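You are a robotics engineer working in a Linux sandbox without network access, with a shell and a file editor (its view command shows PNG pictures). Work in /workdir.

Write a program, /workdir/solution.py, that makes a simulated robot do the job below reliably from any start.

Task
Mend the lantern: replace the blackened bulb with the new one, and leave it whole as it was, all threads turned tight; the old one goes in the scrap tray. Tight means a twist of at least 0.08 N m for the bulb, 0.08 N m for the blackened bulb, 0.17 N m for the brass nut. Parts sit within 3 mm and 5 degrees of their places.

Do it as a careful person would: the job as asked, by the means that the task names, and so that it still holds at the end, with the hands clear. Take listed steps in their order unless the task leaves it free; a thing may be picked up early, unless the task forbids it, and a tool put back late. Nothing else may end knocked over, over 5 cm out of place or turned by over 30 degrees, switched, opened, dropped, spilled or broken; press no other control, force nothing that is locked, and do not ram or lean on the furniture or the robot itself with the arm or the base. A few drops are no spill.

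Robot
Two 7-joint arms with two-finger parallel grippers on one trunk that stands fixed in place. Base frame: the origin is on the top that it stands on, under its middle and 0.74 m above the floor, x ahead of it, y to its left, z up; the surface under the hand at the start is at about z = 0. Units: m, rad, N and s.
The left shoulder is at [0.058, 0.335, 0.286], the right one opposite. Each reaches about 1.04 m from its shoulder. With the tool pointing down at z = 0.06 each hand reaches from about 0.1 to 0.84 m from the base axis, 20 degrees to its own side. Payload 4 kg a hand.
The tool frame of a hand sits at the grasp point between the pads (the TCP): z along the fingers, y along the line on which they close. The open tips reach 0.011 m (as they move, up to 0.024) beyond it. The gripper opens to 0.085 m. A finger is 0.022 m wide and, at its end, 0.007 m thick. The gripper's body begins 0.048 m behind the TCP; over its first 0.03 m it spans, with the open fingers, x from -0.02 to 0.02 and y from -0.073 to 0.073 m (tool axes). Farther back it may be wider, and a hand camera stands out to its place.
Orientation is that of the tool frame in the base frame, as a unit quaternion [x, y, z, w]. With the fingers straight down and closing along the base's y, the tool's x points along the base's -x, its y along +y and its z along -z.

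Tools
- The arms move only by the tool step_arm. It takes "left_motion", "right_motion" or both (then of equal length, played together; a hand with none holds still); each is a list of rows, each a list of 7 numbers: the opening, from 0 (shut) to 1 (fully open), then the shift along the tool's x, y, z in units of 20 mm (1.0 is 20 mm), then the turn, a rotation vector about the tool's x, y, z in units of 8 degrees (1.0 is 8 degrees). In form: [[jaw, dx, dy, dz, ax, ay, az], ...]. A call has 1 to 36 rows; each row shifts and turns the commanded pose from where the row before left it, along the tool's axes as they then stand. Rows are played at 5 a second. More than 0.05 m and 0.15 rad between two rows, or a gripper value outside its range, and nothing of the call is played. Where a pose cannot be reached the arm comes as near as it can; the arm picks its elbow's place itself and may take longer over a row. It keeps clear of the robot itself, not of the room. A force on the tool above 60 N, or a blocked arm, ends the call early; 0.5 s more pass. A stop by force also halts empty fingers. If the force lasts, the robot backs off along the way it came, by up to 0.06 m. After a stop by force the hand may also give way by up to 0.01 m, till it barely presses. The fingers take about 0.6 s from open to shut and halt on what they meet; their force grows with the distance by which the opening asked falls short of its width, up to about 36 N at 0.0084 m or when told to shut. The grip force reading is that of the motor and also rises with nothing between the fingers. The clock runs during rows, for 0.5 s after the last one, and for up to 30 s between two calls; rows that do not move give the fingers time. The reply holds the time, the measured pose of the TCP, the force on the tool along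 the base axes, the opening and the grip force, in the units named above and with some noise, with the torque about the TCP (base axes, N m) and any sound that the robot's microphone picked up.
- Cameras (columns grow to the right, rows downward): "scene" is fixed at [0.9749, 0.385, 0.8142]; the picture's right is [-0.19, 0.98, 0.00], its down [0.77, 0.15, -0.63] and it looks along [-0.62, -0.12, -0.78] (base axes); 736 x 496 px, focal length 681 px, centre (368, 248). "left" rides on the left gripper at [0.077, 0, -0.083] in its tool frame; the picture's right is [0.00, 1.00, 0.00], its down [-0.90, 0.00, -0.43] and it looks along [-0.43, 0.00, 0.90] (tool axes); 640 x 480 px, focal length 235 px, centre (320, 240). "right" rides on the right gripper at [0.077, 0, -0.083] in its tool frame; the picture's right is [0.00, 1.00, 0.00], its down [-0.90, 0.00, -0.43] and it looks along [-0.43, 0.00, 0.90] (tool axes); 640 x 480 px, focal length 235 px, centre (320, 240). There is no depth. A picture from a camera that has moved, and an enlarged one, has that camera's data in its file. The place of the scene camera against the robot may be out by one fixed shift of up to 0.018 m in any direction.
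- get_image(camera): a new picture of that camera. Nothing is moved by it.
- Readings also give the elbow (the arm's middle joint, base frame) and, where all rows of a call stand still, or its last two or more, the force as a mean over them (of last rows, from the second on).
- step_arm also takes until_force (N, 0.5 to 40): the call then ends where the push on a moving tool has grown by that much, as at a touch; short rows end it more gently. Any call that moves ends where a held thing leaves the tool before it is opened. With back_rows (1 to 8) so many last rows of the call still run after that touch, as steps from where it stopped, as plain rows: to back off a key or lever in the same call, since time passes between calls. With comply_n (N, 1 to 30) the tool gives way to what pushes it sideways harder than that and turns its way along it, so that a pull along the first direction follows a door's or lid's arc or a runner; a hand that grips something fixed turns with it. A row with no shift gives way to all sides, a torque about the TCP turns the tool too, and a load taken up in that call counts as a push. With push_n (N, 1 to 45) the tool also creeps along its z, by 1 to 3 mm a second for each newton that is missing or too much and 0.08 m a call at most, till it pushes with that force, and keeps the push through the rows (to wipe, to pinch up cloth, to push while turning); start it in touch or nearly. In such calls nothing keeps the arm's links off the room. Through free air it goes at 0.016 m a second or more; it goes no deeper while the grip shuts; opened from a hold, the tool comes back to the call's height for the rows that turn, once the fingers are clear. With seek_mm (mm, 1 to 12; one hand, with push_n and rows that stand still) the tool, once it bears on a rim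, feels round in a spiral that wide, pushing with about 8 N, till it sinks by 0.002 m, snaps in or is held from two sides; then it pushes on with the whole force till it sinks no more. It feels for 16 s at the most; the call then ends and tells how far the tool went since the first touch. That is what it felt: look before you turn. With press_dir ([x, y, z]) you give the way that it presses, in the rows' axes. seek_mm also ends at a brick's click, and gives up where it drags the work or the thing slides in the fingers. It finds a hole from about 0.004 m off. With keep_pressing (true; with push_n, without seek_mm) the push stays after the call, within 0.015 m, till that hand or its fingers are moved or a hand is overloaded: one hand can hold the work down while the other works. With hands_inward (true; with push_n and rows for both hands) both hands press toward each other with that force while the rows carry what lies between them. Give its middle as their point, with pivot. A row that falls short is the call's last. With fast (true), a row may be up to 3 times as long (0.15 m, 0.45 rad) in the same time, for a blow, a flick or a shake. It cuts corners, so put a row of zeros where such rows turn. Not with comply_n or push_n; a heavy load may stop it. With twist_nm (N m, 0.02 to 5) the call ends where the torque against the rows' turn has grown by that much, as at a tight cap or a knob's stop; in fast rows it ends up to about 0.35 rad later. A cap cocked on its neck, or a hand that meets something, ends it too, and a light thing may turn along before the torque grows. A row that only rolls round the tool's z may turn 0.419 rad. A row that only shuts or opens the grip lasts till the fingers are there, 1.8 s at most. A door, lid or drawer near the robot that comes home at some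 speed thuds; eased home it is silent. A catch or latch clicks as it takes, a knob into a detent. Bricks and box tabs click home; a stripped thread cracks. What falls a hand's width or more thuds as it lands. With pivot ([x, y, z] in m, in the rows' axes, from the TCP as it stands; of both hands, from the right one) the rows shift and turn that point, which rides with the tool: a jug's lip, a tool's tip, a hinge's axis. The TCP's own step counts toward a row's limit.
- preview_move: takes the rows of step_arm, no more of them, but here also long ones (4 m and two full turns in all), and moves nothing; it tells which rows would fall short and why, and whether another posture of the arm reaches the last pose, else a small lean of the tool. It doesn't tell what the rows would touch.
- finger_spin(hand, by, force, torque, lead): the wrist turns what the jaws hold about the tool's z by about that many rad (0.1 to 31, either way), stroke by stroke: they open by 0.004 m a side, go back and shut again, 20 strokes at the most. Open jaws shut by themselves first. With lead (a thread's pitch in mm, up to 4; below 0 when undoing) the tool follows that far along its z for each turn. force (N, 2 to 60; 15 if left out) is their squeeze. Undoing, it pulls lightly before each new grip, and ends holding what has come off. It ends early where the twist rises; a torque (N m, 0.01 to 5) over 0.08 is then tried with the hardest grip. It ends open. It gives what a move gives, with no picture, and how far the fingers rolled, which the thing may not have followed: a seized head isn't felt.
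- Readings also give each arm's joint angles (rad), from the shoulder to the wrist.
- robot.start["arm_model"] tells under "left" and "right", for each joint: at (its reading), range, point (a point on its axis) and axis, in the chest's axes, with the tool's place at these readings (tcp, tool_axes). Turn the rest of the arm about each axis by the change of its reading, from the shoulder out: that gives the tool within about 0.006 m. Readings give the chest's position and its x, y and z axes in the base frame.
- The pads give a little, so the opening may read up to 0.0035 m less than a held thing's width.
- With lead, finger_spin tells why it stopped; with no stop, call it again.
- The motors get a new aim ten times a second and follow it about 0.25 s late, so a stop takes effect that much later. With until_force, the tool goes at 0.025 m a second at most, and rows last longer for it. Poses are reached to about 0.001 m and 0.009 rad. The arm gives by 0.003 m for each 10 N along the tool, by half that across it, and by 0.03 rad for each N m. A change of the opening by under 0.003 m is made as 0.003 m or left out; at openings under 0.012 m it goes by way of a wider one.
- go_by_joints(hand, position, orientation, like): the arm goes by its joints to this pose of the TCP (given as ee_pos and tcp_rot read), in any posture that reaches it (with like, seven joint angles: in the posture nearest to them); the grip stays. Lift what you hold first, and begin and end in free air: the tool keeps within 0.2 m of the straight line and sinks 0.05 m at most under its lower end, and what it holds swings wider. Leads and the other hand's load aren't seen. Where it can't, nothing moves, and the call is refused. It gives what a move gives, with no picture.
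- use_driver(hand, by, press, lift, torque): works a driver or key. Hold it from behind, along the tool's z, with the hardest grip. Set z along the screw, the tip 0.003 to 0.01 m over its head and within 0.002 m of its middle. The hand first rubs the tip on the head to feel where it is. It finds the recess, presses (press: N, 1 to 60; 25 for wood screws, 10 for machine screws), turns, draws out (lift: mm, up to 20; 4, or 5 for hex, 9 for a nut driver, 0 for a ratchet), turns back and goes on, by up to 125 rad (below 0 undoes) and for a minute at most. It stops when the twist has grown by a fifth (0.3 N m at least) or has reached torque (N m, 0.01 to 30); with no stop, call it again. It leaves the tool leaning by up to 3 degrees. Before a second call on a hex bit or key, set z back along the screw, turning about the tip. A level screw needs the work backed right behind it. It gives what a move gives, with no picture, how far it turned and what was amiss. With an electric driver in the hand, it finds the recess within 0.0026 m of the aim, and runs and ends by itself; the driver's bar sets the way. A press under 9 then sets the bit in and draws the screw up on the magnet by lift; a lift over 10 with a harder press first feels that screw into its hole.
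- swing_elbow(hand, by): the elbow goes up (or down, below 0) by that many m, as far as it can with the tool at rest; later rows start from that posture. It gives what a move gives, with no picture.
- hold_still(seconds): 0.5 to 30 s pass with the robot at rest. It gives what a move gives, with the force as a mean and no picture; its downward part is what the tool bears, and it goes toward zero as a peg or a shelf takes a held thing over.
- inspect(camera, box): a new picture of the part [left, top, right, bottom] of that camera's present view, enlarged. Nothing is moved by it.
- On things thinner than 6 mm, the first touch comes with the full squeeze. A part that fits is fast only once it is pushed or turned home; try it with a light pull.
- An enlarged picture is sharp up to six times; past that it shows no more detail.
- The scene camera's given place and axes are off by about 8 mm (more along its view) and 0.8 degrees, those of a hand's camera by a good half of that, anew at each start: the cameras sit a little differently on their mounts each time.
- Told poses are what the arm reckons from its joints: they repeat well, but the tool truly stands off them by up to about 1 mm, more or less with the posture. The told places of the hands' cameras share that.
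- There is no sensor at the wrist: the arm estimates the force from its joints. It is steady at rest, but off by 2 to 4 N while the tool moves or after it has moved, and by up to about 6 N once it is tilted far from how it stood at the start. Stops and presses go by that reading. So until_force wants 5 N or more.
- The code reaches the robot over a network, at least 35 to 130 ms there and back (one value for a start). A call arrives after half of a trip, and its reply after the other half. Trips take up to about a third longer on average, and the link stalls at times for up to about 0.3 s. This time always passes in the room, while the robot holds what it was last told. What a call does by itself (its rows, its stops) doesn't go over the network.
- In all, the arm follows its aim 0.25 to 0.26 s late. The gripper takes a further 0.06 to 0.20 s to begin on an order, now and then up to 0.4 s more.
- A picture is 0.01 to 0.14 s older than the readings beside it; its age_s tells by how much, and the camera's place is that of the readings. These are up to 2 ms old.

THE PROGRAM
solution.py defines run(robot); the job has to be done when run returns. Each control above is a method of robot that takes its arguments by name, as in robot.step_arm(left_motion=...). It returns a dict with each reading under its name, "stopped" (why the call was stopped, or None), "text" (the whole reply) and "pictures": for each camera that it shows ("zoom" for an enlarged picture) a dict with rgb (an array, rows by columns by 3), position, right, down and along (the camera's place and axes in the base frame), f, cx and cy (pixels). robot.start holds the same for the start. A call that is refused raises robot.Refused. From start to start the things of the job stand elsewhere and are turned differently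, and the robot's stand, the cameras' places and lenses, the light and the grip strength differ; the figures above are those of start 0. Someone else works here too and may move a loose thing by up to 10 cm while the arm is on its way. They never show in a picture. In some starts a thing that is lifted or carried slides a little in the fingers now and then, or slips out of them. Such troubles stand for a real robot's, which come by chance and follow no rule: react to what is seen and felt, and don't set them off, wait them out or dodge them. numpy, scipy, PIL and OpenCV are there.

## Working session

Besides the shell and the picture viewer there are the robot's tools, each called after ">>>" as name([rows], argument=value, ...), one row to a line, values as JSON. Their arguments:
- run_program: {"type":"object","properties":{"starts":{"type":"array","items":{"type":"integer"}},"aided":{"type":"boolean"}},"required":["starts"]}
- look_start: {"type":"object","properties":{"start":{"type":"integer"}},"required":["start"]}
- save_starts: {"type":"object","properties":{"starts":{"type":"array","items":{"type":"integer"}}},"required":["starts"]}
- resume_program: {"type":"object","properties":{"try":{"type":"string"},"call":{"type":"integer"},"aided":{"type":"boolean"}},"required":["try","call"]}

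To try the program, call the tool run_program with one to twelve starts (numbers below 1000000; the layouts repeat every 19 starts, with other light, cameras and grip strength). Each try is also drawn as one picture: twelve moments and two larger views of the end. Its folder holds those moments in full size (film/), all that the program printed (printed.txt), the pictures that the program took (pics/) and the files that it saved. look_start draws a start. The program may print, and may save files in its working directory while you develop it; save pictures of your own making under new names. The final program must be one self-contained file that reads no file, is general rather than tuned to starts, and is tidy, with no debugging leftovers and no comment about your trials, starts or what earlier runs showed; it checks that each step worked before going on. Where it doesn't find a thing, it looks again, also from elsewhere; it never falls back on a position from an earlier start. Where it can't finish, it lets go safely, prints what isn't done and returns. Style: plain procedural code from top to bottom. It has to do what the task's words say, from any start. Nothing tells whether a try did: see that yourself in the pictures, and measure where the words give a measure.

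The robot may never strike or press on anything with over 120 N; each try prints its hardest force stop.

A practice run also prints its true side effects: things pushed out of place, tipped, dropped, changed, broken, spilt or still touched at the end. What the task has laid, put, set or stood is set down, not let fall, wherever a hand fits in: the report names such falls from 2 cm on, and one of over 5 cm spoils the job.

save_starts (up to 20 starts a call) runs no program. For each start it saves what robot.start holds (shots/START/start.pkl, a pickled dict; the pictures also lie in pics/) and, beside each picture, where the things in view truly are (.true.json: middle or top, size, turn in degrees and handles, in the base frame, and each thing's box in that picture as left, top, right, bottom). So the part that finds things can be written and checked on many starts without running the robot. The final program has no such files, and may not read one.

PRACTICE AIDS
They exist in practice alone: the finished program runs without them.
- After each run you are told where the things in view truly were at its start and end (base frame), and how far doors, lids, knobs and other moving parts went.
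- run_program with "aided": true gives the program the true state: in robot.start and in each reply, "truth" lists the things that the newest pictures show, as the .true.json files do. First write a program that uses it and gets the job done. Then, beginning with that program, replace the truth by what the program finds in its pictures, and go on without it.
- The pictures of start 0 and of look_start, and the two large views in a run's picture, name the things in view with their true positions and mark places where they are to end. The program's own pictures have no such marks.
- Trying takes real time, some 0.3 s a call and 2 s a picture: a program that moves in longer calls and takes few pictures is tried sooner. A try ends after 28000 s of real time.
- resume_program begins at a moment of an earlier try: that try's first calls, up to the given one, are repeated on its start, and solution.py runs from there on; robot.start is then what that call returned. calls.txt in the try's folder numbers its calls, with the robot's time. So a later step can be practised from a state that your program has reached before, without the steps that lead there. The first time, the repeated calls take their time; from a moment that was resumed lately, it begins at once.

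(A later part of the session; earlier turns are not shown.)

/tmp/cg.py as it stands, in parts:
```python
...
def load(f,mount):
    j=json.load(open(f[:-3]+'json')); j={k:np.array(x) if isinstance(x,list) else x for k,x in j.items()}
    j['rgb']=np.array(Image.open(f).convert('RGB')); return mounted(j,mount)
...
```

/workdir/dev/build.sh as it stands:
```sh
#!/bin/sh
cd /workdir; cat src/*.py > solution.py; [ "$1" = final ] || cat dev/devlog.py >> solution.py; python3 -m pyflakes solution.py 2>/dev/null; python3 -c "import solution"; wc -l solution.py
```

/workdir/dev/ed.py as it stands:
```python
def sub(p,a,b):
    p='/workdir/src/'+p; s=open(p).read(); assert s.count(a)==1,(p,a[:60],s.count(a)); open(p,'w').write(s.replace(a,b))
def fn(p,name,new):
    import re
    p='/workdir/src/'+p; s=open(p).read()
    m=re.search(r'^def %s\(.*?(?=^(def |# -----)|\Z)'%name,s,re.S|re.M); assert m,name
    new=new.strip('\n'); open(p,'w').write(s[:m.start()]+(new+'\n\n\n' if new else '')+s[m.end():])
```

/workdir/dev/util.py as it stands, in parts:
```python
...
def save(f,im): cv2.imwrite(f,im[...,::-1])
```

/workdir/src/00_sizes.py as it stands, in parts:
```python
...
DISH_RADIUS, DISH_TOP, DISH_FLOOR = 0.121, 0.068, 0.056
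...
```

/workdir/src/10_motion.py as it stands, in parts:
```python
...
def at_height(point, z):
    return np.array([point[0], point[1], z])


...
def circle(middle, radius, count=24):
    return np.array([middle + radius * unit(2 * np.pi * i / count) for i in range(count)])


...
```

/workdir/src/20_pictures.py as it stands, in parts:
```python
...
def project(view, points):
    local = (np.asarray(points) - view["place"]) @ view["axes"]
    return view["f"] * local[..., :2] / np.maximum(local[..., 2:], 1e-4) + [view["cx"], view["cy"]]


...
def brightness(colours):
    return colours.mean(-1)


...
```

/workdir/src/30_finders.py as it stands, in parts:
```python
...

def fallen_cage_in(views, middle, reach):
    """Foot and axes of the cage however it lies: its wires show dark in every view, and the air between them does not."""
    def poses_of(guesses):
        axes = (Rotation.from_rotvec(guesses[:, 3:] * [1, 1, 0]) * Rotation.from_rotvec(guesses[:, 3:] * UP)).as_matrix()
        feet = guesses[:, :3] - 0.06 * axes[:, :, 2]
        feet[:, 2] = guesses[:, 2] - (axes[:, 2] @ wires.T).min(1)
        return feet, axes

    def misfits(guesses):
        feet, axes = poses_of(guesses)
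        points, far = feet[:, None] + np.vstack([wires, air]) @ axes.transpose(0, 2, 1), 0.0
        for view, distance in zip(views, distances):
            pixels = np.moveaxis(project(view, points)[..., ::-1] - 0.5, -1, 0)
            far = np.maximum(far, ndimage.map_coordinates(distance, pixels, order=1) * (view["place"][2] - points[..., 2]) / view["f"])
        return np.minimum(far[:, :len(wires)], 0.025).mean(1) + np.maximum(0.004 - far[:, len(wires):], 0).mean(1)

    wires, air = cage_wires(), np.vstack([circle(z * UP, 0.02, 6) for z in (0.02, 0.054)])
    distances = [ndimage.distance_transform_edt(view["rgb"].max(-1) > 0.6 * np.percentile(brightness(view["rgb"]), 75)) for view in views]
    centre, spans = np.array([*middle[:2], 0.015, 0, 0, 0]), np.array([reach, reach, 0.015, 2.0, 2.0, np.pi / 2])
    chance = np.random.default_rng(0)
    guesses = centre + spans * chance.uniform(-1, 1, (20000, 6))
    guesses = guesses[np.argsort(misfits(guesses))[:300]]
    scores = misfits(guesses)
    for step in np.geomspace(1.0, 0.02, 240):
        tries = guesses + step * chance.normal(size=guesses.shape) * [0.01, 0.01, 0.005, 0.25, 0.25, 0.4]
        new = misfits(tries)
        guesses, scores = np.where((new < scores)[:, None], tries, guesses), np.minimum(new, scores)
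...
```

```bash
cd /workdir; cat src/60_nuts.py
```

```text
# ---------------------------------------------------------------- the nuts

def stance(top, heading):
    """The leaning pose whose fingertips hold the nut with this top, beside the cage."""
    axes = attitude(heading, NUT_LEAN)
    return top - 0.005 * UP - NUT_DEPTH * axes[:, 2], axes


def plan_nut(top):
    """The hand that turns a nut, the headings it sweeps between, and where the nut waits on the dish."""
    outward = heading_of(top - state["lantern"])
    for hand in (state["main"], state["helper"]):
        bearing = heading_of(top - shoulder(hand))
        for side in sorted((1, -1), key=lambda each: np.cos(outward + each * NUT_SWEEP[1:].mean() - bearing)):
            nearest, near, far = outward + side * NUT_SWEEP
            if all(arm_spans(hand, *stance(top, heading)) for heading in (near, far)):
                waiting = at_height(state["lantern"] + 0.074 * unit(outward + side * np.radians(38)), NUT_TOP - TAB_THICKNESS)
                return dict(hand=hand, stud=top, nearest=nearest, near=near, far=far, waiting=waiting, radius=NUT_RADIUS, height=0.0)
    raise Trouble("a nut is out of reach")


def see_nut(nut, guess, reach=0.01):
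    """The nut's top as the hand sees it near a guess; its size in the picture gives its distance."""
    for _ in range(2):
        view = look(nut["hand"], guess, reach + 0.018)
        for top, radius in nuts_in(view, guess, reach):
            return view["place"] + (top - view["place"]) * nut["radius"] / radius, top, radius
    raise Slipped("a nut is not where it should be")


def on_stud(nut):
    return nut["stud"] + nut["height"] * UP


def measure_nut(nut):
    """How far the nut stands over its tight place."""
    keep_elbow_up(nut["hand"])
    move(nut["hand"], *stance(on_stud(nut), nut["far"]), NUT_CLEAR)
    top = see_nut(nut, on_stud(nut))[0]
    if gap(top, nut["stud"]) > 0.003:
        raise Slipped("a nut is off its stud")
    nut["height"] = float(np.clip(top[2] - NUT_TOP, 0, NUT_THREAD))
    return top[2] - NUT_TOP


def stroke_nut(nut, way, count):
    """Turn the nut by gripping, sweeping and going back open; way is 1 to undo it and -1 to do it up."""
    hand, headings = nut["hand"], np.linspace(*sorted((nut["near"], nut["far"]))[::way], 4)
    sweep = [stance(on_stud(nut), heading) for heading in headings]
    stroke = [(*each, NUT_GRIP) for each in sweep] + [(*each, NUT_CLEAR) for each in sweep[::-1]]
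    for first in range(0, count, 4):
        move(hand, *sweep[0], NUT_CLEAR)
        follow(hand, stroke * min(4, count - first), start=sweep[0])


def roll_nut(nut, way, count):
    """Spin the loose nut by drawing one pad along it and the other one back, a sixth of a turn at most each time."""
    hand, heading = nut["hand"], (2 * nut["near"] + nut["far"]) / 3
    place, axes = stance(on_stud(nut), heading)
    out, aside = unit(heading), 0.0034 * way * unit(heading + np.pi / 2)
    corners = [(0.009, -1), (0.003, -1), (-0.003, -1), (-0.003, 1), (0.003, 1), (0.009, 1)]
    loop, home = [(place + a * out + b * aside, axes, NUT_ROLL) for a, b in corners], place + 0.009 * out
    move(hand, place, axes, NUT_CLEAR)
    for first in range(0, count, 5):
        move(hand, home, axes, NUT_ROLL)
        follow(hand, loop * min(5, count - first) + [(home, axes, NUT_ROLL)], start=(home, axes))
    move(hand, place, axes, NUT_CLEAR)


def note_hold(nut, top):
    place, axes = pose(nut["hand"])
    nut["held"] = axes.T @ (top - place)


def grip_nut(nut, top):
    note_hold(nut, top)
    grip(nut["hand"], NUT_SQUEEZE, 2 * NUT_RADIUS, lattice((-0.013, -0.013, 0.012), (0.013, 0.013, 0.032)))


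def held_top(nut):
    place, axes = pose(nut["hand"])
    return place + axes @ nut["held"]


def lifts_off(nut):
    """Pull lightly at the held nut; if it is still on its thread, let it go."""
    hand = nut["hand"]
    start = pose(hand)[0]
    if not rise(hand, 0.005, longest=0.0013, until_force=8) and pose(hand)[0][2] > start[2] + 0.003:
        return True
    let_go(hand, NUT_CLEAR)
    del nut["lying"]
    return False


def reach_round_nut(nut):
    """Bring the open fingers down round the nut on its stud."""
    hand = nut["hand"]
    let_go(hand, NUT_CLEAR)
    travel(hand, *stance(on_stud(nut), nut["far"]), above=0.03)
    close_in(hand, *stance(see_nut(nut, on_stud(nut))[1], nut["far"]))


def undo_nut(nut):
    """Turn the nut off its thread; it ends in the fingers just over its stud, or lies loose there."""
    hand = nut["hand"]
    if not state["mount"][hand].any():
        nut["stud"] = min(calibrate(hand), key=lambda top: gap(top, nut["stud"]))
    reach_round_nut(nut)
    if nut["height"] == 0:
        _, nut["stud"], nut["radius"] = see_nut(nut, nut["stud"])
    stroke_nut(nut, 1, 4)
    measure_nut(nut)
    for _ in range(4):
        if nut["height"] < NUT_THREAD - 0.002:
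            roll_nut(nut, 1, int(5.5 * (NUT_THREAD - 0.001 - nut["height"]) / NUT_PITCH))
            measure_nut(nut)
    for _ in range(12):
        stroke_nut(nut, 1, int(np.clip(16 * (NUT_THREAD - nut["height"]) / NUT_PITCH + 2, 4, 32)))
        nut["lying"] = on_stud(nut)
        measure_nut(nut)
        move(hand, *stance(on_stud(nut), nut["far"]))
        grip_nut(nut, on_stud(nut))
        if lifts_off(nut):
            return
    raise Trouble("a nut does not come off")


def stance_at(nut, top):
    """The deepest grip on the nut anywhere on the dish, with the hand beside what stands in its middle and over the stud."""
    hand, outward = nut["hand"], heading_of(top - state["lantern"])
    side = np.copysign(1, wrap((nut["near"] + nut["far"]) / 2 - outward))
    heights, points, grips = height_map(0.0, ["dish"]), hand_points(NUT_CLEAR), []
    for heading in outward + side * np.radians([21, -21, 0, 32, -32, 42, -42, 63, -63, 90, -90]):
        for shift in (0.0, 0.0035, 0.007):
            place, axes = stance(top + shift * unit(heading), heading)
            x, y, z = axes.T @ (at_height(nut["stud"], STUD_TOP) - place)
            lift = max(0.0, tip_reach(NUT_CLEAR) + 0.001 - z) if abs(x) < 0.015 and 0.012 < abs(y) < 0.029 else 0.0
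            if arm_spans(hand, place, axes) and headroom(heights, hand, points, place + lift * UP, axes) >= 0:
                grips.append((lift + 0.3 * shift, (place + lift * UP, axes)))
    if not grips:
        raise NoWay("a nut lies out of reach")
    return min(grips, key=lambda each: each[0])[1]


def fetch_nut(nut):
    """Find the loose nut and take hold of it."""
    def guesses_in(view, middle, reach):
        return [top for top, _ in nuts_in(view, middle, reach) if gap(top, other.get("lying", other["stud"])) > NUT_RADIUS]

    def sight(_, guess):
        travel(hand, *stance_at(nut, guess), above=0.025)
        return see_nut(nut, guess, 0.02)[0]

    hand, other = nut["hand"], next(each for each in state["nuts"] if each is not nut)
    let_go(hand, NUT_CLEAR)
    nut["lying"] = find(hand, "a nut", nut["lying"], guesses_in, sight)
    if nut["lying"][2] < nut["waiting"][2] - 0.0025:
        raise Trouble("a nut has fallen over")
    close_in(hand, *stance_at(nut, nut["lying"]))
    grip_nut(nut, nut["lying"])
    if gap(nut["lying"], nut["stud"]) < 0.003 and not lifts_off(nut):
        raise Slipped("a nut is on its thread")


def carry_nut(nut, goal, heading):
    """Take the held nut to just above a place for its top, no higher than the stud makes it necessary."""
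    hand = nut["hand"]
    first, way = facing(hand), []
    for top, turn in zip(np.linspace(held_top(nut), goal, 6), np.linspace(0, wrap(heading - first), 6)):
        least = NUT_TOP + np.interp(gap(top, nut["stud"]), (0.012, 0.04), (NUT_THREAD + 0.006, 0.002))
        axes = attitude(first + turn, NUT_LEAN)
        way.append((at_height(top, max(least, top[2] + 0.002)) - axes @ nut["held"], axes, NUT_SQUEEZE))
    try:
        if gap(held_top(nut), goal) < 0.06:
            follow(hand, way, longest=0.005)
        else:
            travel(hand, *way[-1][:2])
    finally:
        nut["lying"] = at_height(held_top(nut), NUT_TOP)


def park_nut(nut):
    """Lay the held nut on the dish."""
    hand = nut["hand"]
    carry_nut(nut, nut["waiting"], heading_and_swing(stance_at(nut, nut["waiting"])[1])[0])
    feel_down(hand, 0.015)
    let_go(hand, NUT_CLEAR)
    rise(hand, 0.03)
    nut["lying"] = see_nut(nut, nut["waiting"])[0]


def clear_dish():
    """See that both nuts still lie out of the way, and lay back one that has been moved."""
    middle = at_height(state["lantern"], NUT_TOP - TAB_THICKNESS)
    take_turn(state["main"])
    tops = [top for top, _ in nuts_in(look_from_above(state["main"], middle, 0.24, DISH_RADIUS), middle, DISH_RADIUS)]
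    strays = [top for top in tops if all(gap(top, nut["waiting"]) > 0.008 for nut in state["nuts"])]
    for nut in state["nuts"]:
        if strays and all(gap(top, nut["waiting"]) > 0.008 for top in tops):
            nut["lying"] = min(strays, key=lambda top: gap(top, nut["lying"]))
            take_turn(nut["hand"])
            fetch_nut(nut)
            park_nut(nut)
    take_turn(state["main"])


def set_on_stud(nut):
    """Lower the held nut till it sinks onto its stud; if it slides or tips in the fingers, or stays high, lay it back."""
    hand = nut["hand"]
    carry_nut(nut, on_stud(nut), nut["far"])
    top = see_nut(nut, held_top(nut), 0.014)[0]
    steady = np.linalg.norm(top - held_top(nut)) < 0.0045
    note_hold(nut, top)
    for _ in range(4):
        if steady:
            move_exactly(hand, pose(hand)[0] + on_stud(nut) - held_top(nut) + 0.006 * UP, attitude(nut["far"], NUT_LEAN))
            feel_down(hand, 0.015)
            steady = np.linalg.norm(see_nut(nut, on_stud(nut))[0] - held_top(nut)) < 0.0018
            if steady and held_top(nut)[2] < on_stud(nut)[2] + 0.001:
                return
            rise(hand, 0.006, longest=0.002)
    note_hold(nut, see_nut(nut, held_top(nut), 0.014)[0] - 0.004 * UP)
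    park_nut(nut)
    raise Misfit("a nut does not go onto its stud")


def start_nut(nut):
    """Fetch the nut from the dish and turn it till it has taken its thread."""
    fetch_nut(nut)
    nut["height"] = NUT_THREAD
    set_on_stud(nut)
    let_go(nut["hand"], NUT_CLEAR)
    for _ in range(4):
        stroke_nut(nut, -1, 12)
        if measure_nut(nut) < NUT_THREAD - 0.001:
            del nut["lying"]
            return
    raise Slipped("a nut does not take its thread")


def tighten_nut(nut):
    """Stroke on until the twist keeps coming. Only a nut's flats take much of it, so each sweep is wide and is finished."""
    hand, ends = nut["hand"], sorted((nut["nearest"], nut["far"]), reverse=True)
    sweep = [(*stance(on_stud(nut), heading), NUT_SQUEEZE) for heading in np.linspace(*ends, 9)]
    felt = []
    for _ in range(40):
        move(hand, *sweep[0][:2], NUT_CLEAR)
        felt.append(follow(hand, sweep, start=sweep[0][:2], twist_nm=0.24))
        if felt[-1]:
            follow(hand, sweep[-1:], start=stance(on_stud(nut), facing(hand)))
        set_opening(hand, NUT_CLEAR)
        if sum(felt[-7:]) == 6:
            return
    raise Trouble("a nut does not get tight")


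def do_up_nut(nut):
    for _ in range(5):
        roll_nut(nut, -1, int(7 * nut["height"] / NUT_PITCH) + 2)
        if measure_nut(nut) < 0.0005:
            break
    tighten_nut(nut)
    if measure_nut(nut) > 0.002:
        raise Trouble("a nut jams above its seat")
    rise(nut["hand"], 0.04)


def take_off_nut(index):
    nut = state["nuts"][index]
    take_turn(nut["hand"])
    (fetch_nut if "lying" in nut else undo_nut)(nut)
    park_nut(nut)


def put_back_nut(index):
    nut = state["nuts"][index]
    take_turn(nut["hand"])
    (start_nut if "lying" in nut else reach_round_nut)(nut)
    do_up_nut(nut)
```

```bash
cd /workdir; cat src/70_parts.py; cat /tmp/fit.py; cat /tmp/cg.py; cat /tmp/p161.py
```

```text
# ---------------------------------------------------------------- the cage and the globe

def grips_on(name, foot, headings, leans=LEANS[:1]):
    """Poses that hold the upright cage or globe with its foot at this place."""
    attitudes = [attitude(heading, lean) for lean in leans for heading in headings]
    return [(foot + COVERS[name]["height"] * UP - COVERS[name]["depth"] * axes[:, 2], axes) for axes in attitudes]


def foot_of(hand, name):
    """Where the foot of the held cage or globe is."""
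    place, axes = pose(hand)
    return place + COVERS[name]["depth"] * axes[:, 2] - COVERS[name]["height"] * UP


def reach_over(hand, name, spot, headings, above):
    """Travel to a height over a grip on the cage or the globe on the table, and return that grip."""
    poses = grips_on(name, at_height(spot, 0.0), headings, LEANS)
    return travel_to_any(hand, roomy(hand, poses, COVERS[name]["clear"], [name], [0.01, 0.004, 0.0]), above)


def grip_cover(hand, name):
    cover = COVERS[name]
    room = lattice((*np.negative(cover["foot"]), 0.0), (*cover["foot"], cover["height"])) @ turned([0.0, lean_of(hand), 0.0])
    grip(hand, cover["shut"], cover["width"], room + cover["depth"] * UP)
    forget_spot(name)


def leave(hand, name):
    """Open the hand, and note that the cage or the globe now stands under it."""
    let_go(hand, COVERS[name]["clear"])
    if over_lantern(hand):
        lantern_stands(name)
    else:
        note_spot(name, foot_of(hand, name))
        state["headings"][name] = facing(hand)
    rise(hand, 0.05)


def set_aside(hand, name):
    """Lift the held cage or globe off and stand it on the table; where it slips out over the table, it stays."""
    lean = lean_of(hand)
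    try:
        if over_lantern(hand):
            if rise(hand, 0.018, longest=0.003, until_force=15):
                raise Trouble(f"the {name} sticks")
            rise(hand, 0.17 - foot_of(hand, name)[2], longest=0.015)
            lantern_stands(COVERS[name]["under"])
        spots = parking_spots(hand, ON_TABLE[name][0] + 0.008)
        poses = [each for spot in spots for each in grips_on(name, spot, easy_headings(hand, spot, 4), [lean])]
        travel_to_any(hand, roomy(hand, poses, COVERS[name]["clear"], margins=[0.012]), above=CLEARANCE)
        feel_down(hand, CLEARANCE + 0.015)
    except Slipped:
        if over_lantern(hand):
            leave(hand, name)
            raise
    leave(hand, name)


def lift_cage(hand, turns):
    """Bring the knob to the middle between wide fingers, slide down it, and set the cage aside."""
    let_go(hand, FULL_OPENING)
    poses = grips_on("cage", at_height(state["lantern"], DISH_FLOOR), state["outward"] + np.radians(turns))
    place, axes = travel_to_any(hand, poses, above=0.03)
    close_in(hand, place + 0.008 * UP, axes)
    set_opening(hand, COVERS["cage"]["width"] + 0.005)
    move(hand, place, axes, until_force=8)
    grip_cover(hand, "cage")
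    set_aside(hand, "cage")


def take_off_cage():
    take_turn(state["main"])
    try:
        lift_cage(state["main"], (90, 270))
    except Slipped:
        # A cage that has fallen back may lean on its studs, and it leans across its tabs.
        lift_cage(state["main"], (180, 0))
        state["headings"]["cage"] += np.pi / 2


def take_off_globe():
    hand, seat = state["main"], at_height(state["lantern"], DISH_FLOOR)
    let_go(hand, COVERS["globe"]["clear"])
    close_in(hand, *travel_to_any(hand, grips_on("globe", seat, easy_headings(hand, seat, 4)), above=0.05))
    grip_cover(hand, "globe")
    state["headings"]["seated globe"] = facing(hand)
    set_aside(hand, "globe")


def sight_globe(hand, guess):
    """The middle of the standing globe's shoulder; only from straight above is its outline a full circle."""
    view = look_from_above(hand, guess, 0.16, 0.08)
    fits = [fit_circle(view, each, GLOBE_RADIUS, lambda colours: -brightness(colours), 0.003) for each in globes_in(view, guess, 0.04)]
    for middle, radius, seen in sorted(fits, key=lambda fit: -fit[2])[:1]:
        if gap(middle, guess) > 0.008 or (seen > 0.5 and abs(radius - GLOBE_RADIUS) < 0.0015):
            note_spot("globe", middle)
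            return middle
    raise Slipped("the globe is not where it should be")


def put_back_globe():
    """Stand the globe over the bulb, turned as it was wherever the wrist allows."""
    hand, seat, headings = state["main"], at_height(state["lantern"], DISH_FLOOR), state["headings"]
    if state["stage"] == "globe":
        take_off_globe()
    clear_dish()
    let_go(hand, COVERS["globe"]["clear"])
    top = find(hand, "the globe", at_height(state["spots"]["globe"], GLOBE_SHOULDER), globes_in, sight_globe)
    turn = headings["globe"] - headings["seated globe"]
    place, axes = reach_over(hand, "globe", top, np.add(easy_headings(hand, seat, 12), turn), 0.05)
    view = look(hand, top, 0.06)
    if not any(gap(seen, top) < 0.007 for level in (top, at_height(top, 0.002)) for seen in globes_in(view, level, 0.04)):
        raise Slipped("the globe has been moved")
    close_in(hand, place, axes)
    grip_cover(hand, "globe")
    headings["seated globe"] = facing(hand) - turn
    poses = grips_on("globe", seat, [headings["seated globe"], *easy_headings(hand, seat, 4)], [lean_of(hand)])
    try:
        rise(hand, 0.02, longest=0.004)
        lower_into(hand, *travel_to_any(hand, poses, above=0.115), 0.006, 0.002)
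    except Slipped as slip:
        (set_aside if isinstance(slip, Misfit) else leave)(hand, "globe")
        raise
    leave(hand, "globe")


def note_tabs(tabs):
    """Note the heading, next to the last one, from which the fingers close along the cage's tabs."""
    state["headings"]["cage"] += wrap(2 * (tabs + np.pi / 2 - state["headings"]["cage"])) / 2


def cages_in(view, middle, reach):
    for place, tabs in filter(None, [cage_in(view, middle, reach)]):
        note_tabs(tabs)
        yield place


def sight_cage(hand, guess):
    """The middle of the standing cage's foot, from the holes that show on both sides of the hand."""
    for _ in range(2):
        reach_over(hand, "cage", guess, state["headings"]["cage"] + np.array([0.0, np.pi]), 0.038)
        view = look(hand, guess, 0.105)
        found = cage_in(view, guess, 0.02)
        if not found:
            break
        holes = tab_holes_in(view, *found)
        guess, tabs = (at_height(np.mean(holes, axis=0), guess[2]), heading_of(holes[1] - holes[0])) if holes else found
        note_tabs(tabs)
        note_spot("cage", guess)
        if holes:
            return guess
    raise Slipped("the cage is not where it should be")


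def cage_in_hand(hand):
    """Where the middle of the held cage's foot is in the tool's frame, and how its tabs are turned there."""
    place, axes = pose(hand)
    guess = foot_of(hand, "cage") + TAB_THICKNESS / 2 * UP
    view = look(hand, guess, 0.095)
    found = cage_in(view, guess, 0.015)
    holes = found and tab_holes_in(view, *found)
    if not holes:
        raise Misfit("the cage does not hang as it should")
    twist = wrap(2 * (heading_of(holes[1] - holes[0]) - heading_of(axes[:, 1]))) / 2
    return axes.T @ (np.mean(holes, axis=0) - place), twist


def put_back_cage():
    hand, seat = state["main"], at_height(state["lantern"], DISH_FLOOR + TAB_THICKNESS / 2)
    if state["stage"] == "cage":
        take_off_cage()
    clear_dish()
    let_go(hand, COVERS["cage"]["clear"])
    spot = find(hand, "the cage", at_height(state["spots"]["cage"], TAB_THICKNESS / 2), cages_in, sight_cage)
    close_in(hand, *reach_over(hand, "cage", spot, state["headings"]["cage"] + np.array([0.0, np.pi]), 0.03))
    grip_cover(hand, "cage")
    try:
        rise(hand, 0.02, longest=0.004)
        foot, twist = cage_in_hand(hand)
        attitudes = [attitude(state["outward"] + turn - twist, lean_of(hand)) for turn in (np.pi / 2, -np.pi / 2)]
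        lower_into(hand, *travel_to_any(hand, [(seat - axes @ foot, axes) for axes in attitudes], above=0.125), 0.012, 0.0014)
    except Slipped as slip:
        (set_aside if isinstance(slip, Misfit) else leave)(hand, "cage")
        raise
    leave(hand, "cage")


# ---------------------------------------------------------------- the bulbs

def grip_upright_bulb(hand):
    grip(hand, BULB_GRIP, 2 * BULB_RADIUS, lattice((-0.015, -0.015, 0.0), (0.015, 0.015, BULB_HOLD)))


def spin_bulb(hand, foot, way, outcome, **options):
    """Turn the bulb in the socket, in (way 1) or out (way -1), till the wrist tells of this outcome; the height of its foot.

    The strokes stay about the middle of the wrist's range, so that the arm keeps its posture.
    """
    place = at_height(state["lantern"], foot + BULB_HOLD)
    axes = attitude(heading_of(shoulder(hand) - place) + way * BULB_STROKE / 2)
    let_go(hand, BULB_CLEAR + 0.004)
    close_in(hand, *travel_to_any(hand, [(place, axes)], above=0.04))
    for _ in range(24):
        grip_upright_bulb(hand)
        if outcome in command("finger_spin", hand=hand, by=way * BULB_STROKE, lead=way * 1000 * BULB_PITCH, **options)["text"]:
            return foot
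        foot = np.clip(foot - way * BULB_PITCH * BULB_STROKE / (2 * np.pi), BULB_SEATED, BULB_LOOSE)
        let_go(hand, BULB_CLEAR + 0.004)
        move(hand, at_height(place, foot + BULB_HOLD), axes)
    raise Trouble("a bulb turns without end in the socket")


def unscrew_old_bulb(hand):
    spin_bulb(hand, BULB_SEATED, -1, "still held")
    grip_upright_bulb(hand)
    if rise(hand, 0.025, longest=0.004, until_force=12):
        raise Trouble("the blackened bulb sticks in the socket")
    lantern_stands("socket")


def find_tray(hand):
    for z in (0.2, 0.3, 0.3):
        view = look_from_above(hand, state["tray"].mean(0), z)
        tray = tray_in(view, state["tray"].mean(0), 0.3)
        if tray is not None:
            note_tray(tray)
            return view
    raise Trouble("the tray is not to be seen")


def tray_poses(hand):
    """Poses that hold the bulb aslant with its foot on the tray's floor, those with most room about the wrist first."""
    poses = []
    for heading in np.radians(np.arange(0, 360, 15)):
        foot = at_height(state["tray"].mean(0) - 0.04 * unit(heading), TRAY_FLOOR + 0.004)
        poses += [(foot - BULB_HOLD * axes[:, 2], axes) for axes in (attitude(heading, TRAY_LEAN), attitude(heading + np.pi, -TRAY_LEAN))]
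    heights, points = height_map(0.06, ["tray"]), hand_points(BULB_CLEAR)
    return sorted(roomy(hand, poses, BULB_CLEAR), key=lambda each: -round(headroom(heights, hand, points[points[:, 2] < -0.08], *each), 2))


def lay_in_tray(hand):
    find_tray(hand)
    place, _ = travel_to_any(hand, tray_poses(hand), above=0.03)
    move(hand, place, longest=0.003, until_force=6)
    let_go(hand, BULB_CLEAR)
    rise(hand, 0.06)


def scrap_old_bulb():
    hand = state["main"]
    unscrew_old_bulb(hand)
    try:
        lay_in_tray(hand)
    except Slipped:
        let_go(hand, BULB_CLEAR)
        if over_lantern(hand):
            lantern_stands("bulb")
            raise
    if not holds_bulb(find_tray(hand), state["tray"]):
        raise Trouble("the blackened bulb is not in the tray")


def sight_bulb(hand, guess):
    """The middle of the lying bulb's glass, measured from straight above; the heading of its tip is noted."""
    found = bulb_in(look_from_above(hand, guess, 0.13, 0.075), guess)
    if not found:
        raise Slipped("the new bulb is not where it should be")
    glass, state["headings"]["bulb"] = found
    note_spot("bulb", glass)
    return glass


def bulb_grips(hand, glass, heading, slants, rolls):
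    """Free poses that take the lying bulb by its glass; a slant is a side for the camera and a lean toward the tip."""
    points, poses = np.vstack([hand_points(BULB_CLEAR), hand_points(2 * BULB_RADIUS)]), []
    for roll in np.radians(rolls):
        for side, lean in slants:
            axes = turned(roll * unit(heading)) @ attitude(heading + np.pi * (side < 0), side * np.radians(lean))
            place = glass - 0.003 * unit(heading) - (tip_reach(2 * BULB_RADIUS) - 0.008) * axes[:, 2]
            lift = max(0.0, 0.003 - (place + points @ axes.T)[:, 2].min()) / -axes[2, 2]
            if lift < 0.005 and arm_spans(hand, place, axes):
                poses.append((place - lift * axes[:, 2], axes))
    return roomy(hand, poses, BULB_CLEAR, ["bulb"])


def handy_grips(hand, glass, heading):
    """Grips from which the bulb can be stood in the socket with the hand clear of the dish."""
    return bulb_grips(hand, glass, heading, [(-1, 30), (1, 45), (1, 35)], [0, 10, -10])


def pick_new_bulb(hand):
    """Take hold of the lying bulb; where its foot is in the tool's frame, and the way to its tip."""
    let_go(hand, BULB_CLEAR)
    glass = find(hand, "the new bulb", at_height(state["spots"].get("bulb", pose(hand)[0]), BULB_RADIUS), bulbs_in, sight_bulb)
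    heading = state["headings"]["bulb"]
    try:
        place, axes = travel_to_any(hand, handy_grips(hand, glass, heading), above=0.04)
    except NoWay:
        slants = [(side, lean) for lean in (0, 15, -15, 30, -30, 45, -45) for side in (1, -1)]
        place, axes = travel_to_any(hand, bulb_grips(hand, glass, heading, slants, [0, 12, -12, 24, -24]), above=0.04)
    if not white_things_in(look(hand, glass, 0.06), glass, 0.012):
        raise Slipped("the new bulb has been moved")
    close_in(hand, place, axes)
    place, axes = pose(hand)
    foot = axes.T @ (glass - (BULB_LENGTH - BULB_GLASS / 2) * unit(heading) - place) * [1, 0, 1]
    way = axes.T @ unit(heading) * [1, 0, 1]
    ball = lattice((-0.012,) * 3, (0.012,) * 3)
    grip(hand, BULB_GRIP, 2 * BULB_RADIUS, np.vstack([ball + foot + s * way for s in (0.012, 0.04, 0.067)]))
    forget_spot("bulb")
    return foot, way


def lay_new_bulb(hand, lying, way):
    """Lay the held bulb on the table as it lay in this pose, but where and how it is easy to take."""
    poses = []
    for spot in parking_spots(hand, 0.06)[:4]:
        for heading in heading_of(spot - shoulder(hand)) + np.radians([45, -45, 0, 90, -90]):
            if any(strain(hand, *each) < 1 for each in handy_grips(hand, at_height(spot, BULB_RADIUS), heading)):
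                poses.append((at_height(spot, lying[0][2]), turned((heading - heading_of(lying[1] @ way)) * UP) @ lying[1]))
    travel_to_any(hand, roomy(hand, poses, BULB_CLEAR), above=CLEARANCE)
    feel_down(hand, CLEARANCE + 0.005)
    let_go(hand, BULB_CLEAR)
    note_spot("bulb", pose(hand)[0])
    rise(hand, 0.05)


def stand_new_bulb(hand):
    """Take the new bulb up, turn it upright and stand it in the socket."""
    seat = at_height(state["lantern"], BULB_LOOSE)
    foot, way = pick_new_bulb(hand)
    lying, width, lean = pose(hand), reading(hand, "gripper_width"), np.arctan2(way[0], -way[2])
    poses = [(seat - axes @ foot, axes) for axes in (attitude(heading, lean) for heading in easy_headings(hand, seat, 18))]
    try:
        rise(hand, 0.02, longest=0.004)
        if abs(lean) > np.radians(65):
            raise Misfit("the new bulb has to be laid where it is easier to take")
        place, axes = travel_to_any(hand, roomy(hand, poses, BULB_CLEAR, ["lantern"]), above=0.045)
        if reading(hand, "gripper_width") < width - 0.001:
            raise Misfit("the new bulb has slid in the fingers")
        lower_into(hand, place, axes, SOCKET_TOP - BULB_LOOSE, 0.002)
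    except Misfit:
        lay_new_bulb(hand, lying, way)
        raise
    except Slipped:
        if not over_lantern(hand):
            raise
    let_go(hand, BULB_CLEAR)
    rise(hand, 0.07)
    lantern_stands("bulb")


def fit_new_bulb():
    hand = state["main"]
    stand_new_bulb(hand)
    try:
        foot = spin_bulb(hand, BULB_LOOSE, 1, "torque asked for", torque=0.25)
    except Slipped:
        lantern_stands("socket")
        raise
    let_go(hand, BULB_CLEAR + 0.004)
    rise(hand, 0.05)
    if foot > BULB_SEATED + 0.006:
        raise Trouble("the new bulb jams above its seat")


exec(open('/tmp/cg.py').read())
import time
ims=[]
for f in sys.argv[1:]:
    spot,views,tr=pickle.load(open(f,'rb'))
    t=time.time(); r=fallen_cage_in(views,spot,0.2); sc,F,A=fallen_cage_in.debug; i=sc.argmin()
    c=F+0.064*A[:,:,2]; near=(np.linalg.norm(c-c[i],axis=1)<0.005)&(A[:,:,2]@A[i,:,2]>0.99)
    print(f,'%.1fs'%(time.time()-t),'score',sc[i].round(5),'n',near.sum(),'other',sc[~near].min().round(5),c[i],'tilt %.0f yaw %.0f'%(np.degrees(np.arccos(A[i,2,2])),np.degrees(heading_of(A[i,:,0]))),[(t['centre'],t['tilt'],t['yaw']) for t in tr])
    ims.append(np.hstack([cv2.resize(draw(v,F[i]+cage_wires()@A[i].T,(255,255,0)),(400,300)) for v in views]))
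Image.fromarray(np.vstack(ims)).save('/tmp/m.png')
import sys; sys.path.insert(0,'/workdir')
import pickle,glob,json,numpy as np,cv2
from PIL import Image
from solution import *
np.set_printoptions(precision=4,suppress=True,linewidth=200)
def load(f,mount):
    j=json.load(open(f[:-3]+'json')); j={k:np.array(x) if isinstance(x,list) else x for k,x in j.items()}
    j['rgb']=np.array(Image.open(f).convert('RGB')); return mounted(j,mount)
def draw(view,P,col,im=None):
    im=view['rgb'].copy() if im is None else im
    for q in project(view,P):
        if abs(q).max()<3000: cv2.circle(im,(int(q[0]),int(q[1])),1,col,-1)
    return im

def run(robot):
    restore(robot, "038_start161/" + [f for f in sorted(__import__("os").listdir("/workdir/runs/038_start161")) if "put_back_cage" in f][0])
    hand = "right"; state["opening"][hand] = 0.05
    spot = np.array([0.49, -0.6, 0.0]); note_spot("cage", spot)
    ahead = unit(heading_of(spot - shoulder(hand))); aside = np.cross(UP, ahead)
    views = [look_from_above(hand, spot + a * ahead + b * aside, 0.28, 0.3) for a, b in ((0.0, 0), (0.07, 0.14), (0.17, 0), (0.07, -0.14))]
    _pickle.dump((spot, views, truth("wire cage")), open("views.pkl", "wb")); log(truth("wire cage"))
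```

```bash
cd /workdir; python3 - <<'E'
exec(open('/tmp/cg.py').read())
spot,views,tr=pickle.load(open('runs/041_start161/views.pkl','rb'))
print(spot,tr,[ (v['rgb'].shape,v['f'],v['place']) for v in views])
ims=[v['rgb'] for v in views]
Image.fromarray(np.vstack([np.hstack(ims[:2]),np.hstack(ims[2:])])).save('/tmp/m.png')
E
ls runs | tail -50; grep -l "left the tool\|lost what" runs/*/printed.txt | wc -l
```

```text
[ 0.49 -0.6   0.  ] [{'name': 'wire cage', 'centre': [0.5, -0.691, 0.08], 'size': [0.156, 0.09, 0.128], 'yaw': -121.0, 'tilt': 13, 'foot_top_z': [0.0, 0.16]}] [((480, 640, 3), 234.6, array([ 0.4976, -0.6044,  0.3703])), ((480, 640, 3), 234.6, array([ 0.6304, -0.5207,  0.371 ])), ((480, 640, 3), 234.6, array([ 0.6418, -0.6938,  0.3717])), ((480, 640, 3), 234.6, array([ 0.4794, -0.7619,  0.3709]))]
032_start91
032_start92
032_start93
032_start94
032_start96
032_start97
032_start98
032_start99
033_start114
033_start6
033_start89
033_start99
034_start121
034_start122
034_start133
034_start83
034_start94
034_start99
035_start94
036_start140
036_start141
036_start142
036_start143
036_start144
036_start145
036_start146
036_start147
036_start148
036_start149
036_start150
036_start151
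037_start152
037_start153
037_start154
037_start155
037_start156
037_start157
037_start158
037_start159
037_start160
037_start161
037_start162
037_start163
038_start157
038_start159
038_start160
038_start161
039_start159
040_start159
041_start161
15
```

View /tmp/m.png

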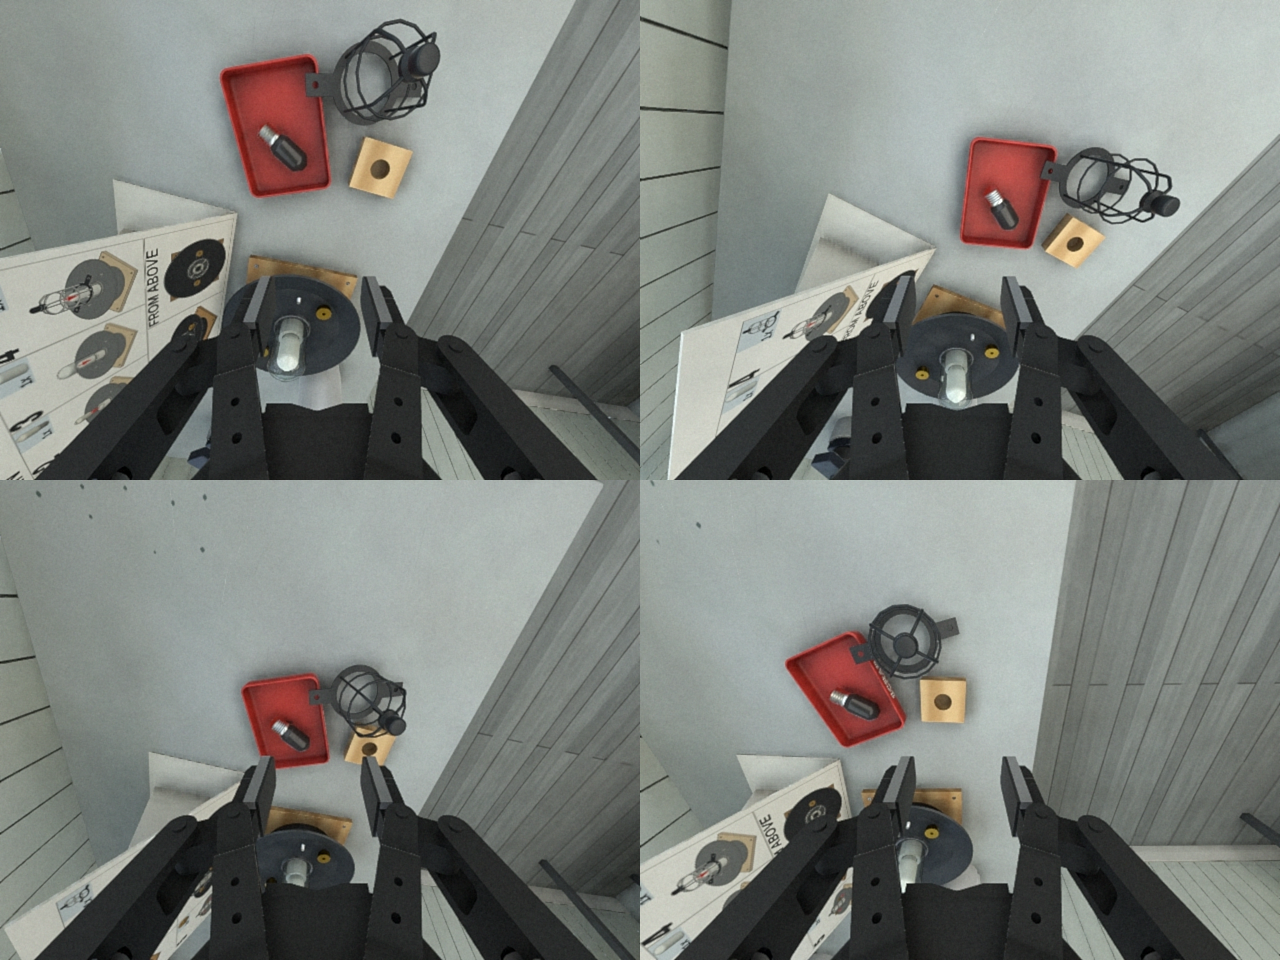

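```bash
cd /workdir; ls runs | wc -l; for f in $(grep -l "left the tool\|lost what" runs/*/printed.txt); do echo "== $f: $(grep -h "Trying again\|Stopped\|mended" $f | cut -c1-110 | tr '\n' '|')"; done; echo; for f in $(grep -l "left the tool" runs/*/calls.txt runs/*/log.txt 2>/dev/null); do echo $f; done | wc -l; ls runs/037_start161
```

```text
185
== runs/014_start5/printed.txt: 
== runs/015_start6/printed.txt: Trying again: the left hand lost what it held.|
== runs/021_start15/printed.txt: Trying again: the left hand lost what it held.|Trying again: a nut is on its thread.|The lantern is mended.|
== runs/022_start39/printed.txt: Trying again: the right hand lost what it held.|The lantern is mended.|
== runs/022_start49/printed.txt: Trying again: the right hand lost what it held.|Trying again: a part does not go into its seat.|Trying again: the right hand lost what it held.|Stopped: the cage is not to be seen. Not done: putting back the cage, screwing the far nut tight, screwing the|
== runs/026_start56/printed.txt: Trying again: the right hand lost what it held.|Trying again: a part does not go into its seat.|The lantern is mended.|
== runs/026_start70/printed.txt: Trying again: the new bulb has to be laid where it is easier to take.|Trying again: a part does not go into its seat.|Trying again: a part does not go into its seat.|Trying again: a part does not go into its seat.|Trying again: a part catches on the way to its seat.|Trying again: the right hand lost what it held.|Trying again: a part does not go into its seat.|Trying again: a part does not go into its seat.|Trying again: a part does not go into its seat.|Stopped: a grip fails again and again. Not done: putting back the cage, screwing the far nut tight, screwing t|
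== runs/029_start60/printed.txt: Trying again: the left hand lost what it held.|Trying again: a nut is not where it should be.|Trying again: a nut is not where it should be.|Trying again: a nut is not where it should be.|Trying again: the left hand came down on something.|Stopped: stopped in row 3 (left hand): the force on the tool passed its limit at 78 N (the readings are from a|
== runs/029_start62/printed.txt: Trying again: the left hand lost what it held.|Trying again: the left hand missed its grip.|Trying again: a nut is not where it should be.|Trying again: a nut is not where it should be.|Trying again: a nut is not where it should be.|Trying again: a nut is not where it should be.|Trying again: a nut is not where it should be.|Trying again: a nut is not where it should be.|Stopped: a grip fails again and again. Not done: taking off the near nut, taking off the far nut, taking off t|
== runs/031_start85/printed.txt: Trying again: the right hand lost what it held.|Trying again: the new bulb has to be laid where it is easier to take.|Trying again: the right hand lost what it held.|Trying again: the right hand came down on something.|Trying again: the right hand came down on something.|Trying again: the right hand came down on something.|Trying again: the right hand came down on something.|Trying again: the right hand came down on something.|Trying again: the right hand came down on something.|Trying again: the right hand came down on something.|Stopped: a grip fails again and again. Not done: screwing the far nut tight, screwing the near nut tight.|
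== runs/032_start94/printed.txt: Trying again: the right hand lost what it held.|Trying again: a nut is not where it should be.|Trying again: a part does not go into its seat.|The lantern is mended.|
== runs/033_start99/printed.txt: Trying again: the right hand lost what it held.|Stopped: a nut is not to be seen. Not done: screwing the far nut tight, screwing the near nut tight.|
== runs/034_start94/printed.txt: Trying again: the left hand lost what it held.|Stopped: a nut does not come off. Not done: taking off the near nut, taking off the far nut, taking off the ca|
== runs/037_start153/printed.txt: Trying again: the right hand lost what it held.|Trying again: the right hand missed its grip.|The lantern is mended.|
== runs/037_start161/printed.txt: Trying again: the new bulb has to be laid where it is easier to take.|Trying again: the right hand lost what it held.|Stopped: the cage is not to be seen. Not done: putting back the cage, screwing the far nut tight, screwing the|

20
calls.txt
film
film.png
pics
printed.txt
solution.py
```

```bash
cd /workdir; python3 - <<'E'
import sys; sys.path.insert(0,'dev')
from ed import *
sub('30_finders.py','''    distances = [ndimage.distance_transform_edt(view["rgb"].max(-1) > 0.6 * np.percentile(brightness(view["rgb"]), 75)) for view in views]
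''','''    distances = [ndimage.distance_transform_edt(~slim_dark_things_in(view)) for view in views]
''')
sub('30_finders.py','''def fallen_cage_in(''','''def slim_dark_things_in(view):
    """The pixels that are dark, but not part of something as broad as the hand or the dish."""
    dark = view["rgb"].max(-1) < 0.6 * np.percentile(brightness(view["rgb"]), 75)
    return dark & ~ndimage.maximum_filter(ndimage.minimum_filter(dark, round(0.11 * view["f"])), round(0.22 * view["f"]))


def fallen_cage_in(''')
E
dev/build.sh final; python3 /tmp/fit.py runs/041_start161/views.pkl; grep -n "cage" runs/022_start49/printed.txt | tail -5 | cut -c1-400
```

```text
1676 solution.py
runs/041_start161/views.pkl 2.5s score 0.00526 n 8 other 0.0053 [ 0.5139 -0.667   0.0459] tilt 140 yaw -99 [([0.5, -0.691, 0.08], 13, -121.0)]
4:Stopped: the cage is not to be seen. Not done: putting back the cage, screwing the far nut tight, screwing the near nut tight.
```

View /tmp/m.png

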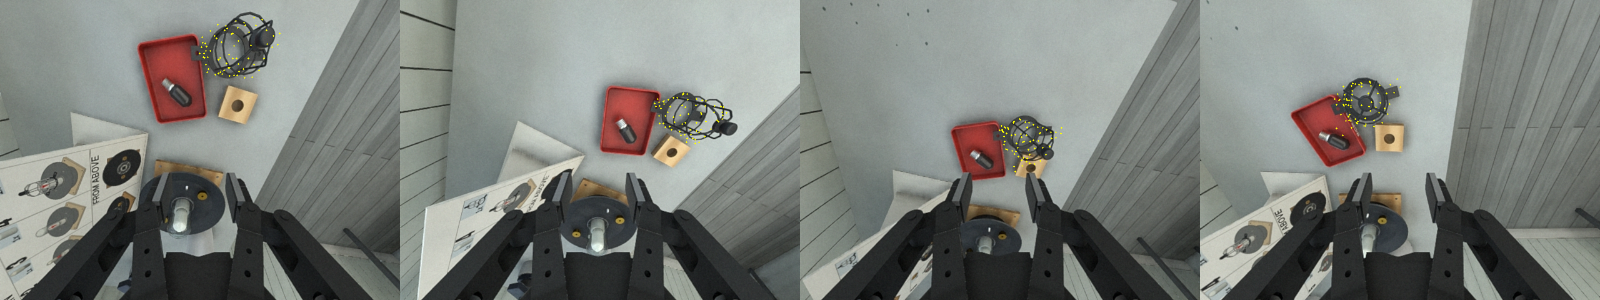

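```bash
cd /workdir; python3 - <<'E'
exec(open('/tmp/cg.py').read())
spot,views,tr=pickle.load(open('runs/041_start161/views.pkl','rb'))
ims=[]
for v in views:
    im=v['rgb'].copy(); im[slim_dark_things_in(v)]=(0,255,0); ims.append(im)
Image.fromarray(np.vstack([np.hstack(ims[:2]),np.hstack(ims[2:])])).save('/tmp/m.png')
E
ls runs/022_start49/pics | tail -8; ls runs/022_start49/film
```

```text
509_zoom.json
509_zoom.png
513_zoom.json
513_zoom.png
517_zoom.json
517_zoom.png
522_zoom.json
522_zoom.png
00_0s.png
01_23s.png
02_63s.png
03_100s.png
04_133s.png
05_196s.png
06_245s.png
07_370s.png
08_466s.png
09_652s.png
10_918s.png
11_1010s.png
```

View /tmp/m.png

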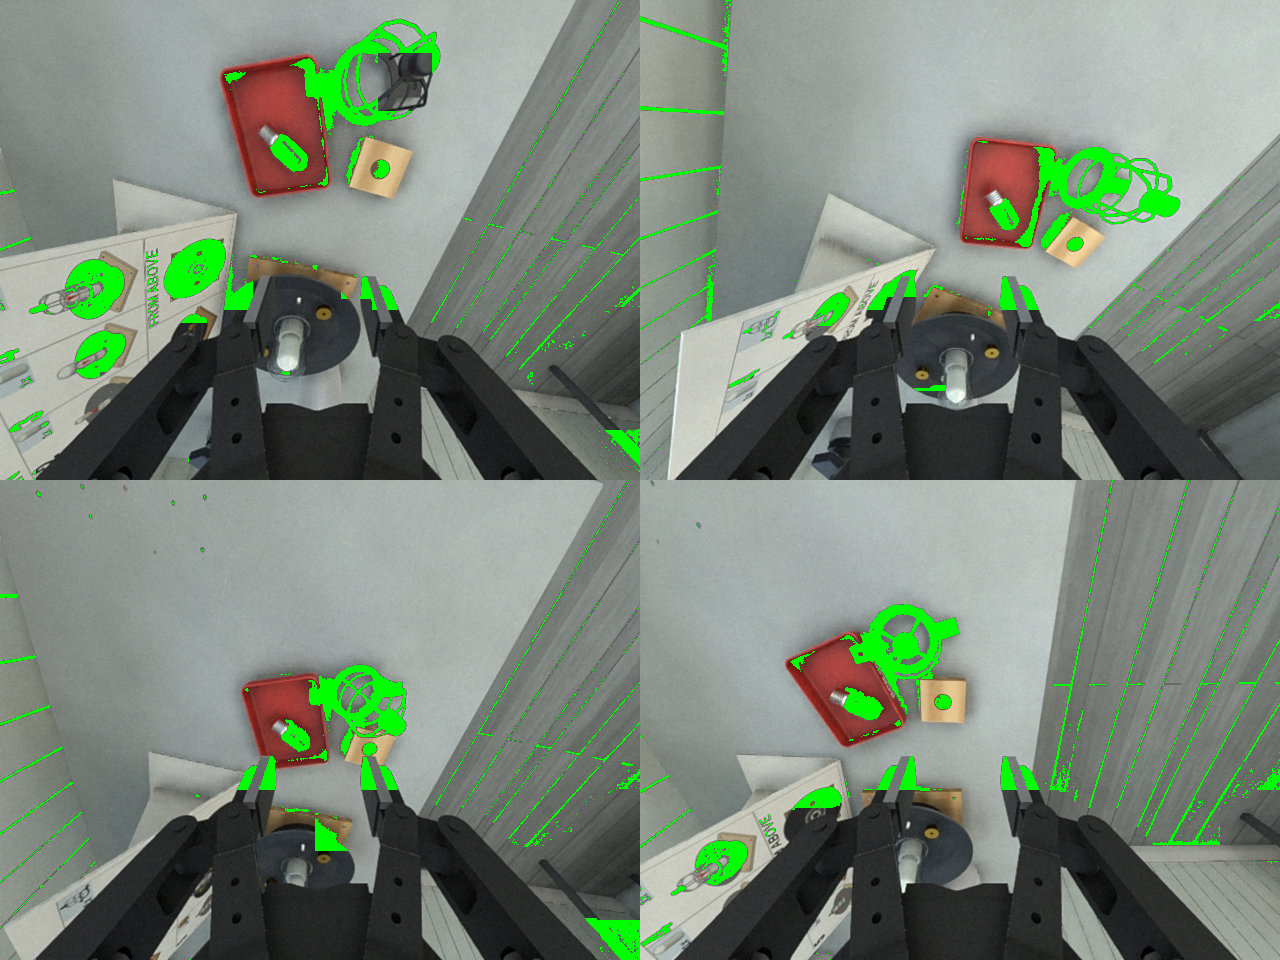

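```bash
cd /workdir; python3 - <<'E'
import sys; sys.path.insert(0,'dev')
from ed import *
fn('30_finders.py','slim_dark_things_in','''def distances_from_dark(view, lantern):
    """How many pixels each one lies from something dark that is neither the hand nor the dish."""
    light = (view["rgb"].max(-1) > 0.55 * np.percentile(brightness(view["rgb"]), 75)).astype(np.uint8)
    light[round(view["cy"] + 0.14 * view["f"]):] = 1
    rim = project(view, circle(at_height(lantern, DISH_TOP), DISH_RADIUS + 0.01))
    return ndimage.distance_transform_edt(cv2.fillConvexPoly(light, np.clip(rim, -9999, 9999).astype(np.int32), 1))
''')
sub('30_finders.py','ndimage.distance_transform_edt(~slim_dark_things_in(view))','distances_from_dark(view, lantern)')
sub('30_finders.py','def fallen_cage_in(views, middle, reach):','def fallen_cage_in(views, middle, reach, lantern):')
sub('30_finders.py','ndimage.map_coordinates(distance, pixels, order=1)','ndimage.map_coordinates(distance, pixels, order=1, cval=99)')
E
sed -i 's/fallen_cage_in(views,spot,0.2)/fallen_cage_in(views,spot,0.2,np.array([0.2475,-0.3889,0]))/' /tmp/fit.py
dev/build.sh final; python3 /tmp/fit.py runs/041_start161/views.pkl
```

```text
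1678 solution.py
runs/041_start161/views.pkl 3.8s score 0.00044 n 34 other 0.00121 [ 0.5    -0.6915  0.0807] tilt 13 yaw -121 [([0.5, -0.691, 0.08], 13, -121.0)]
```

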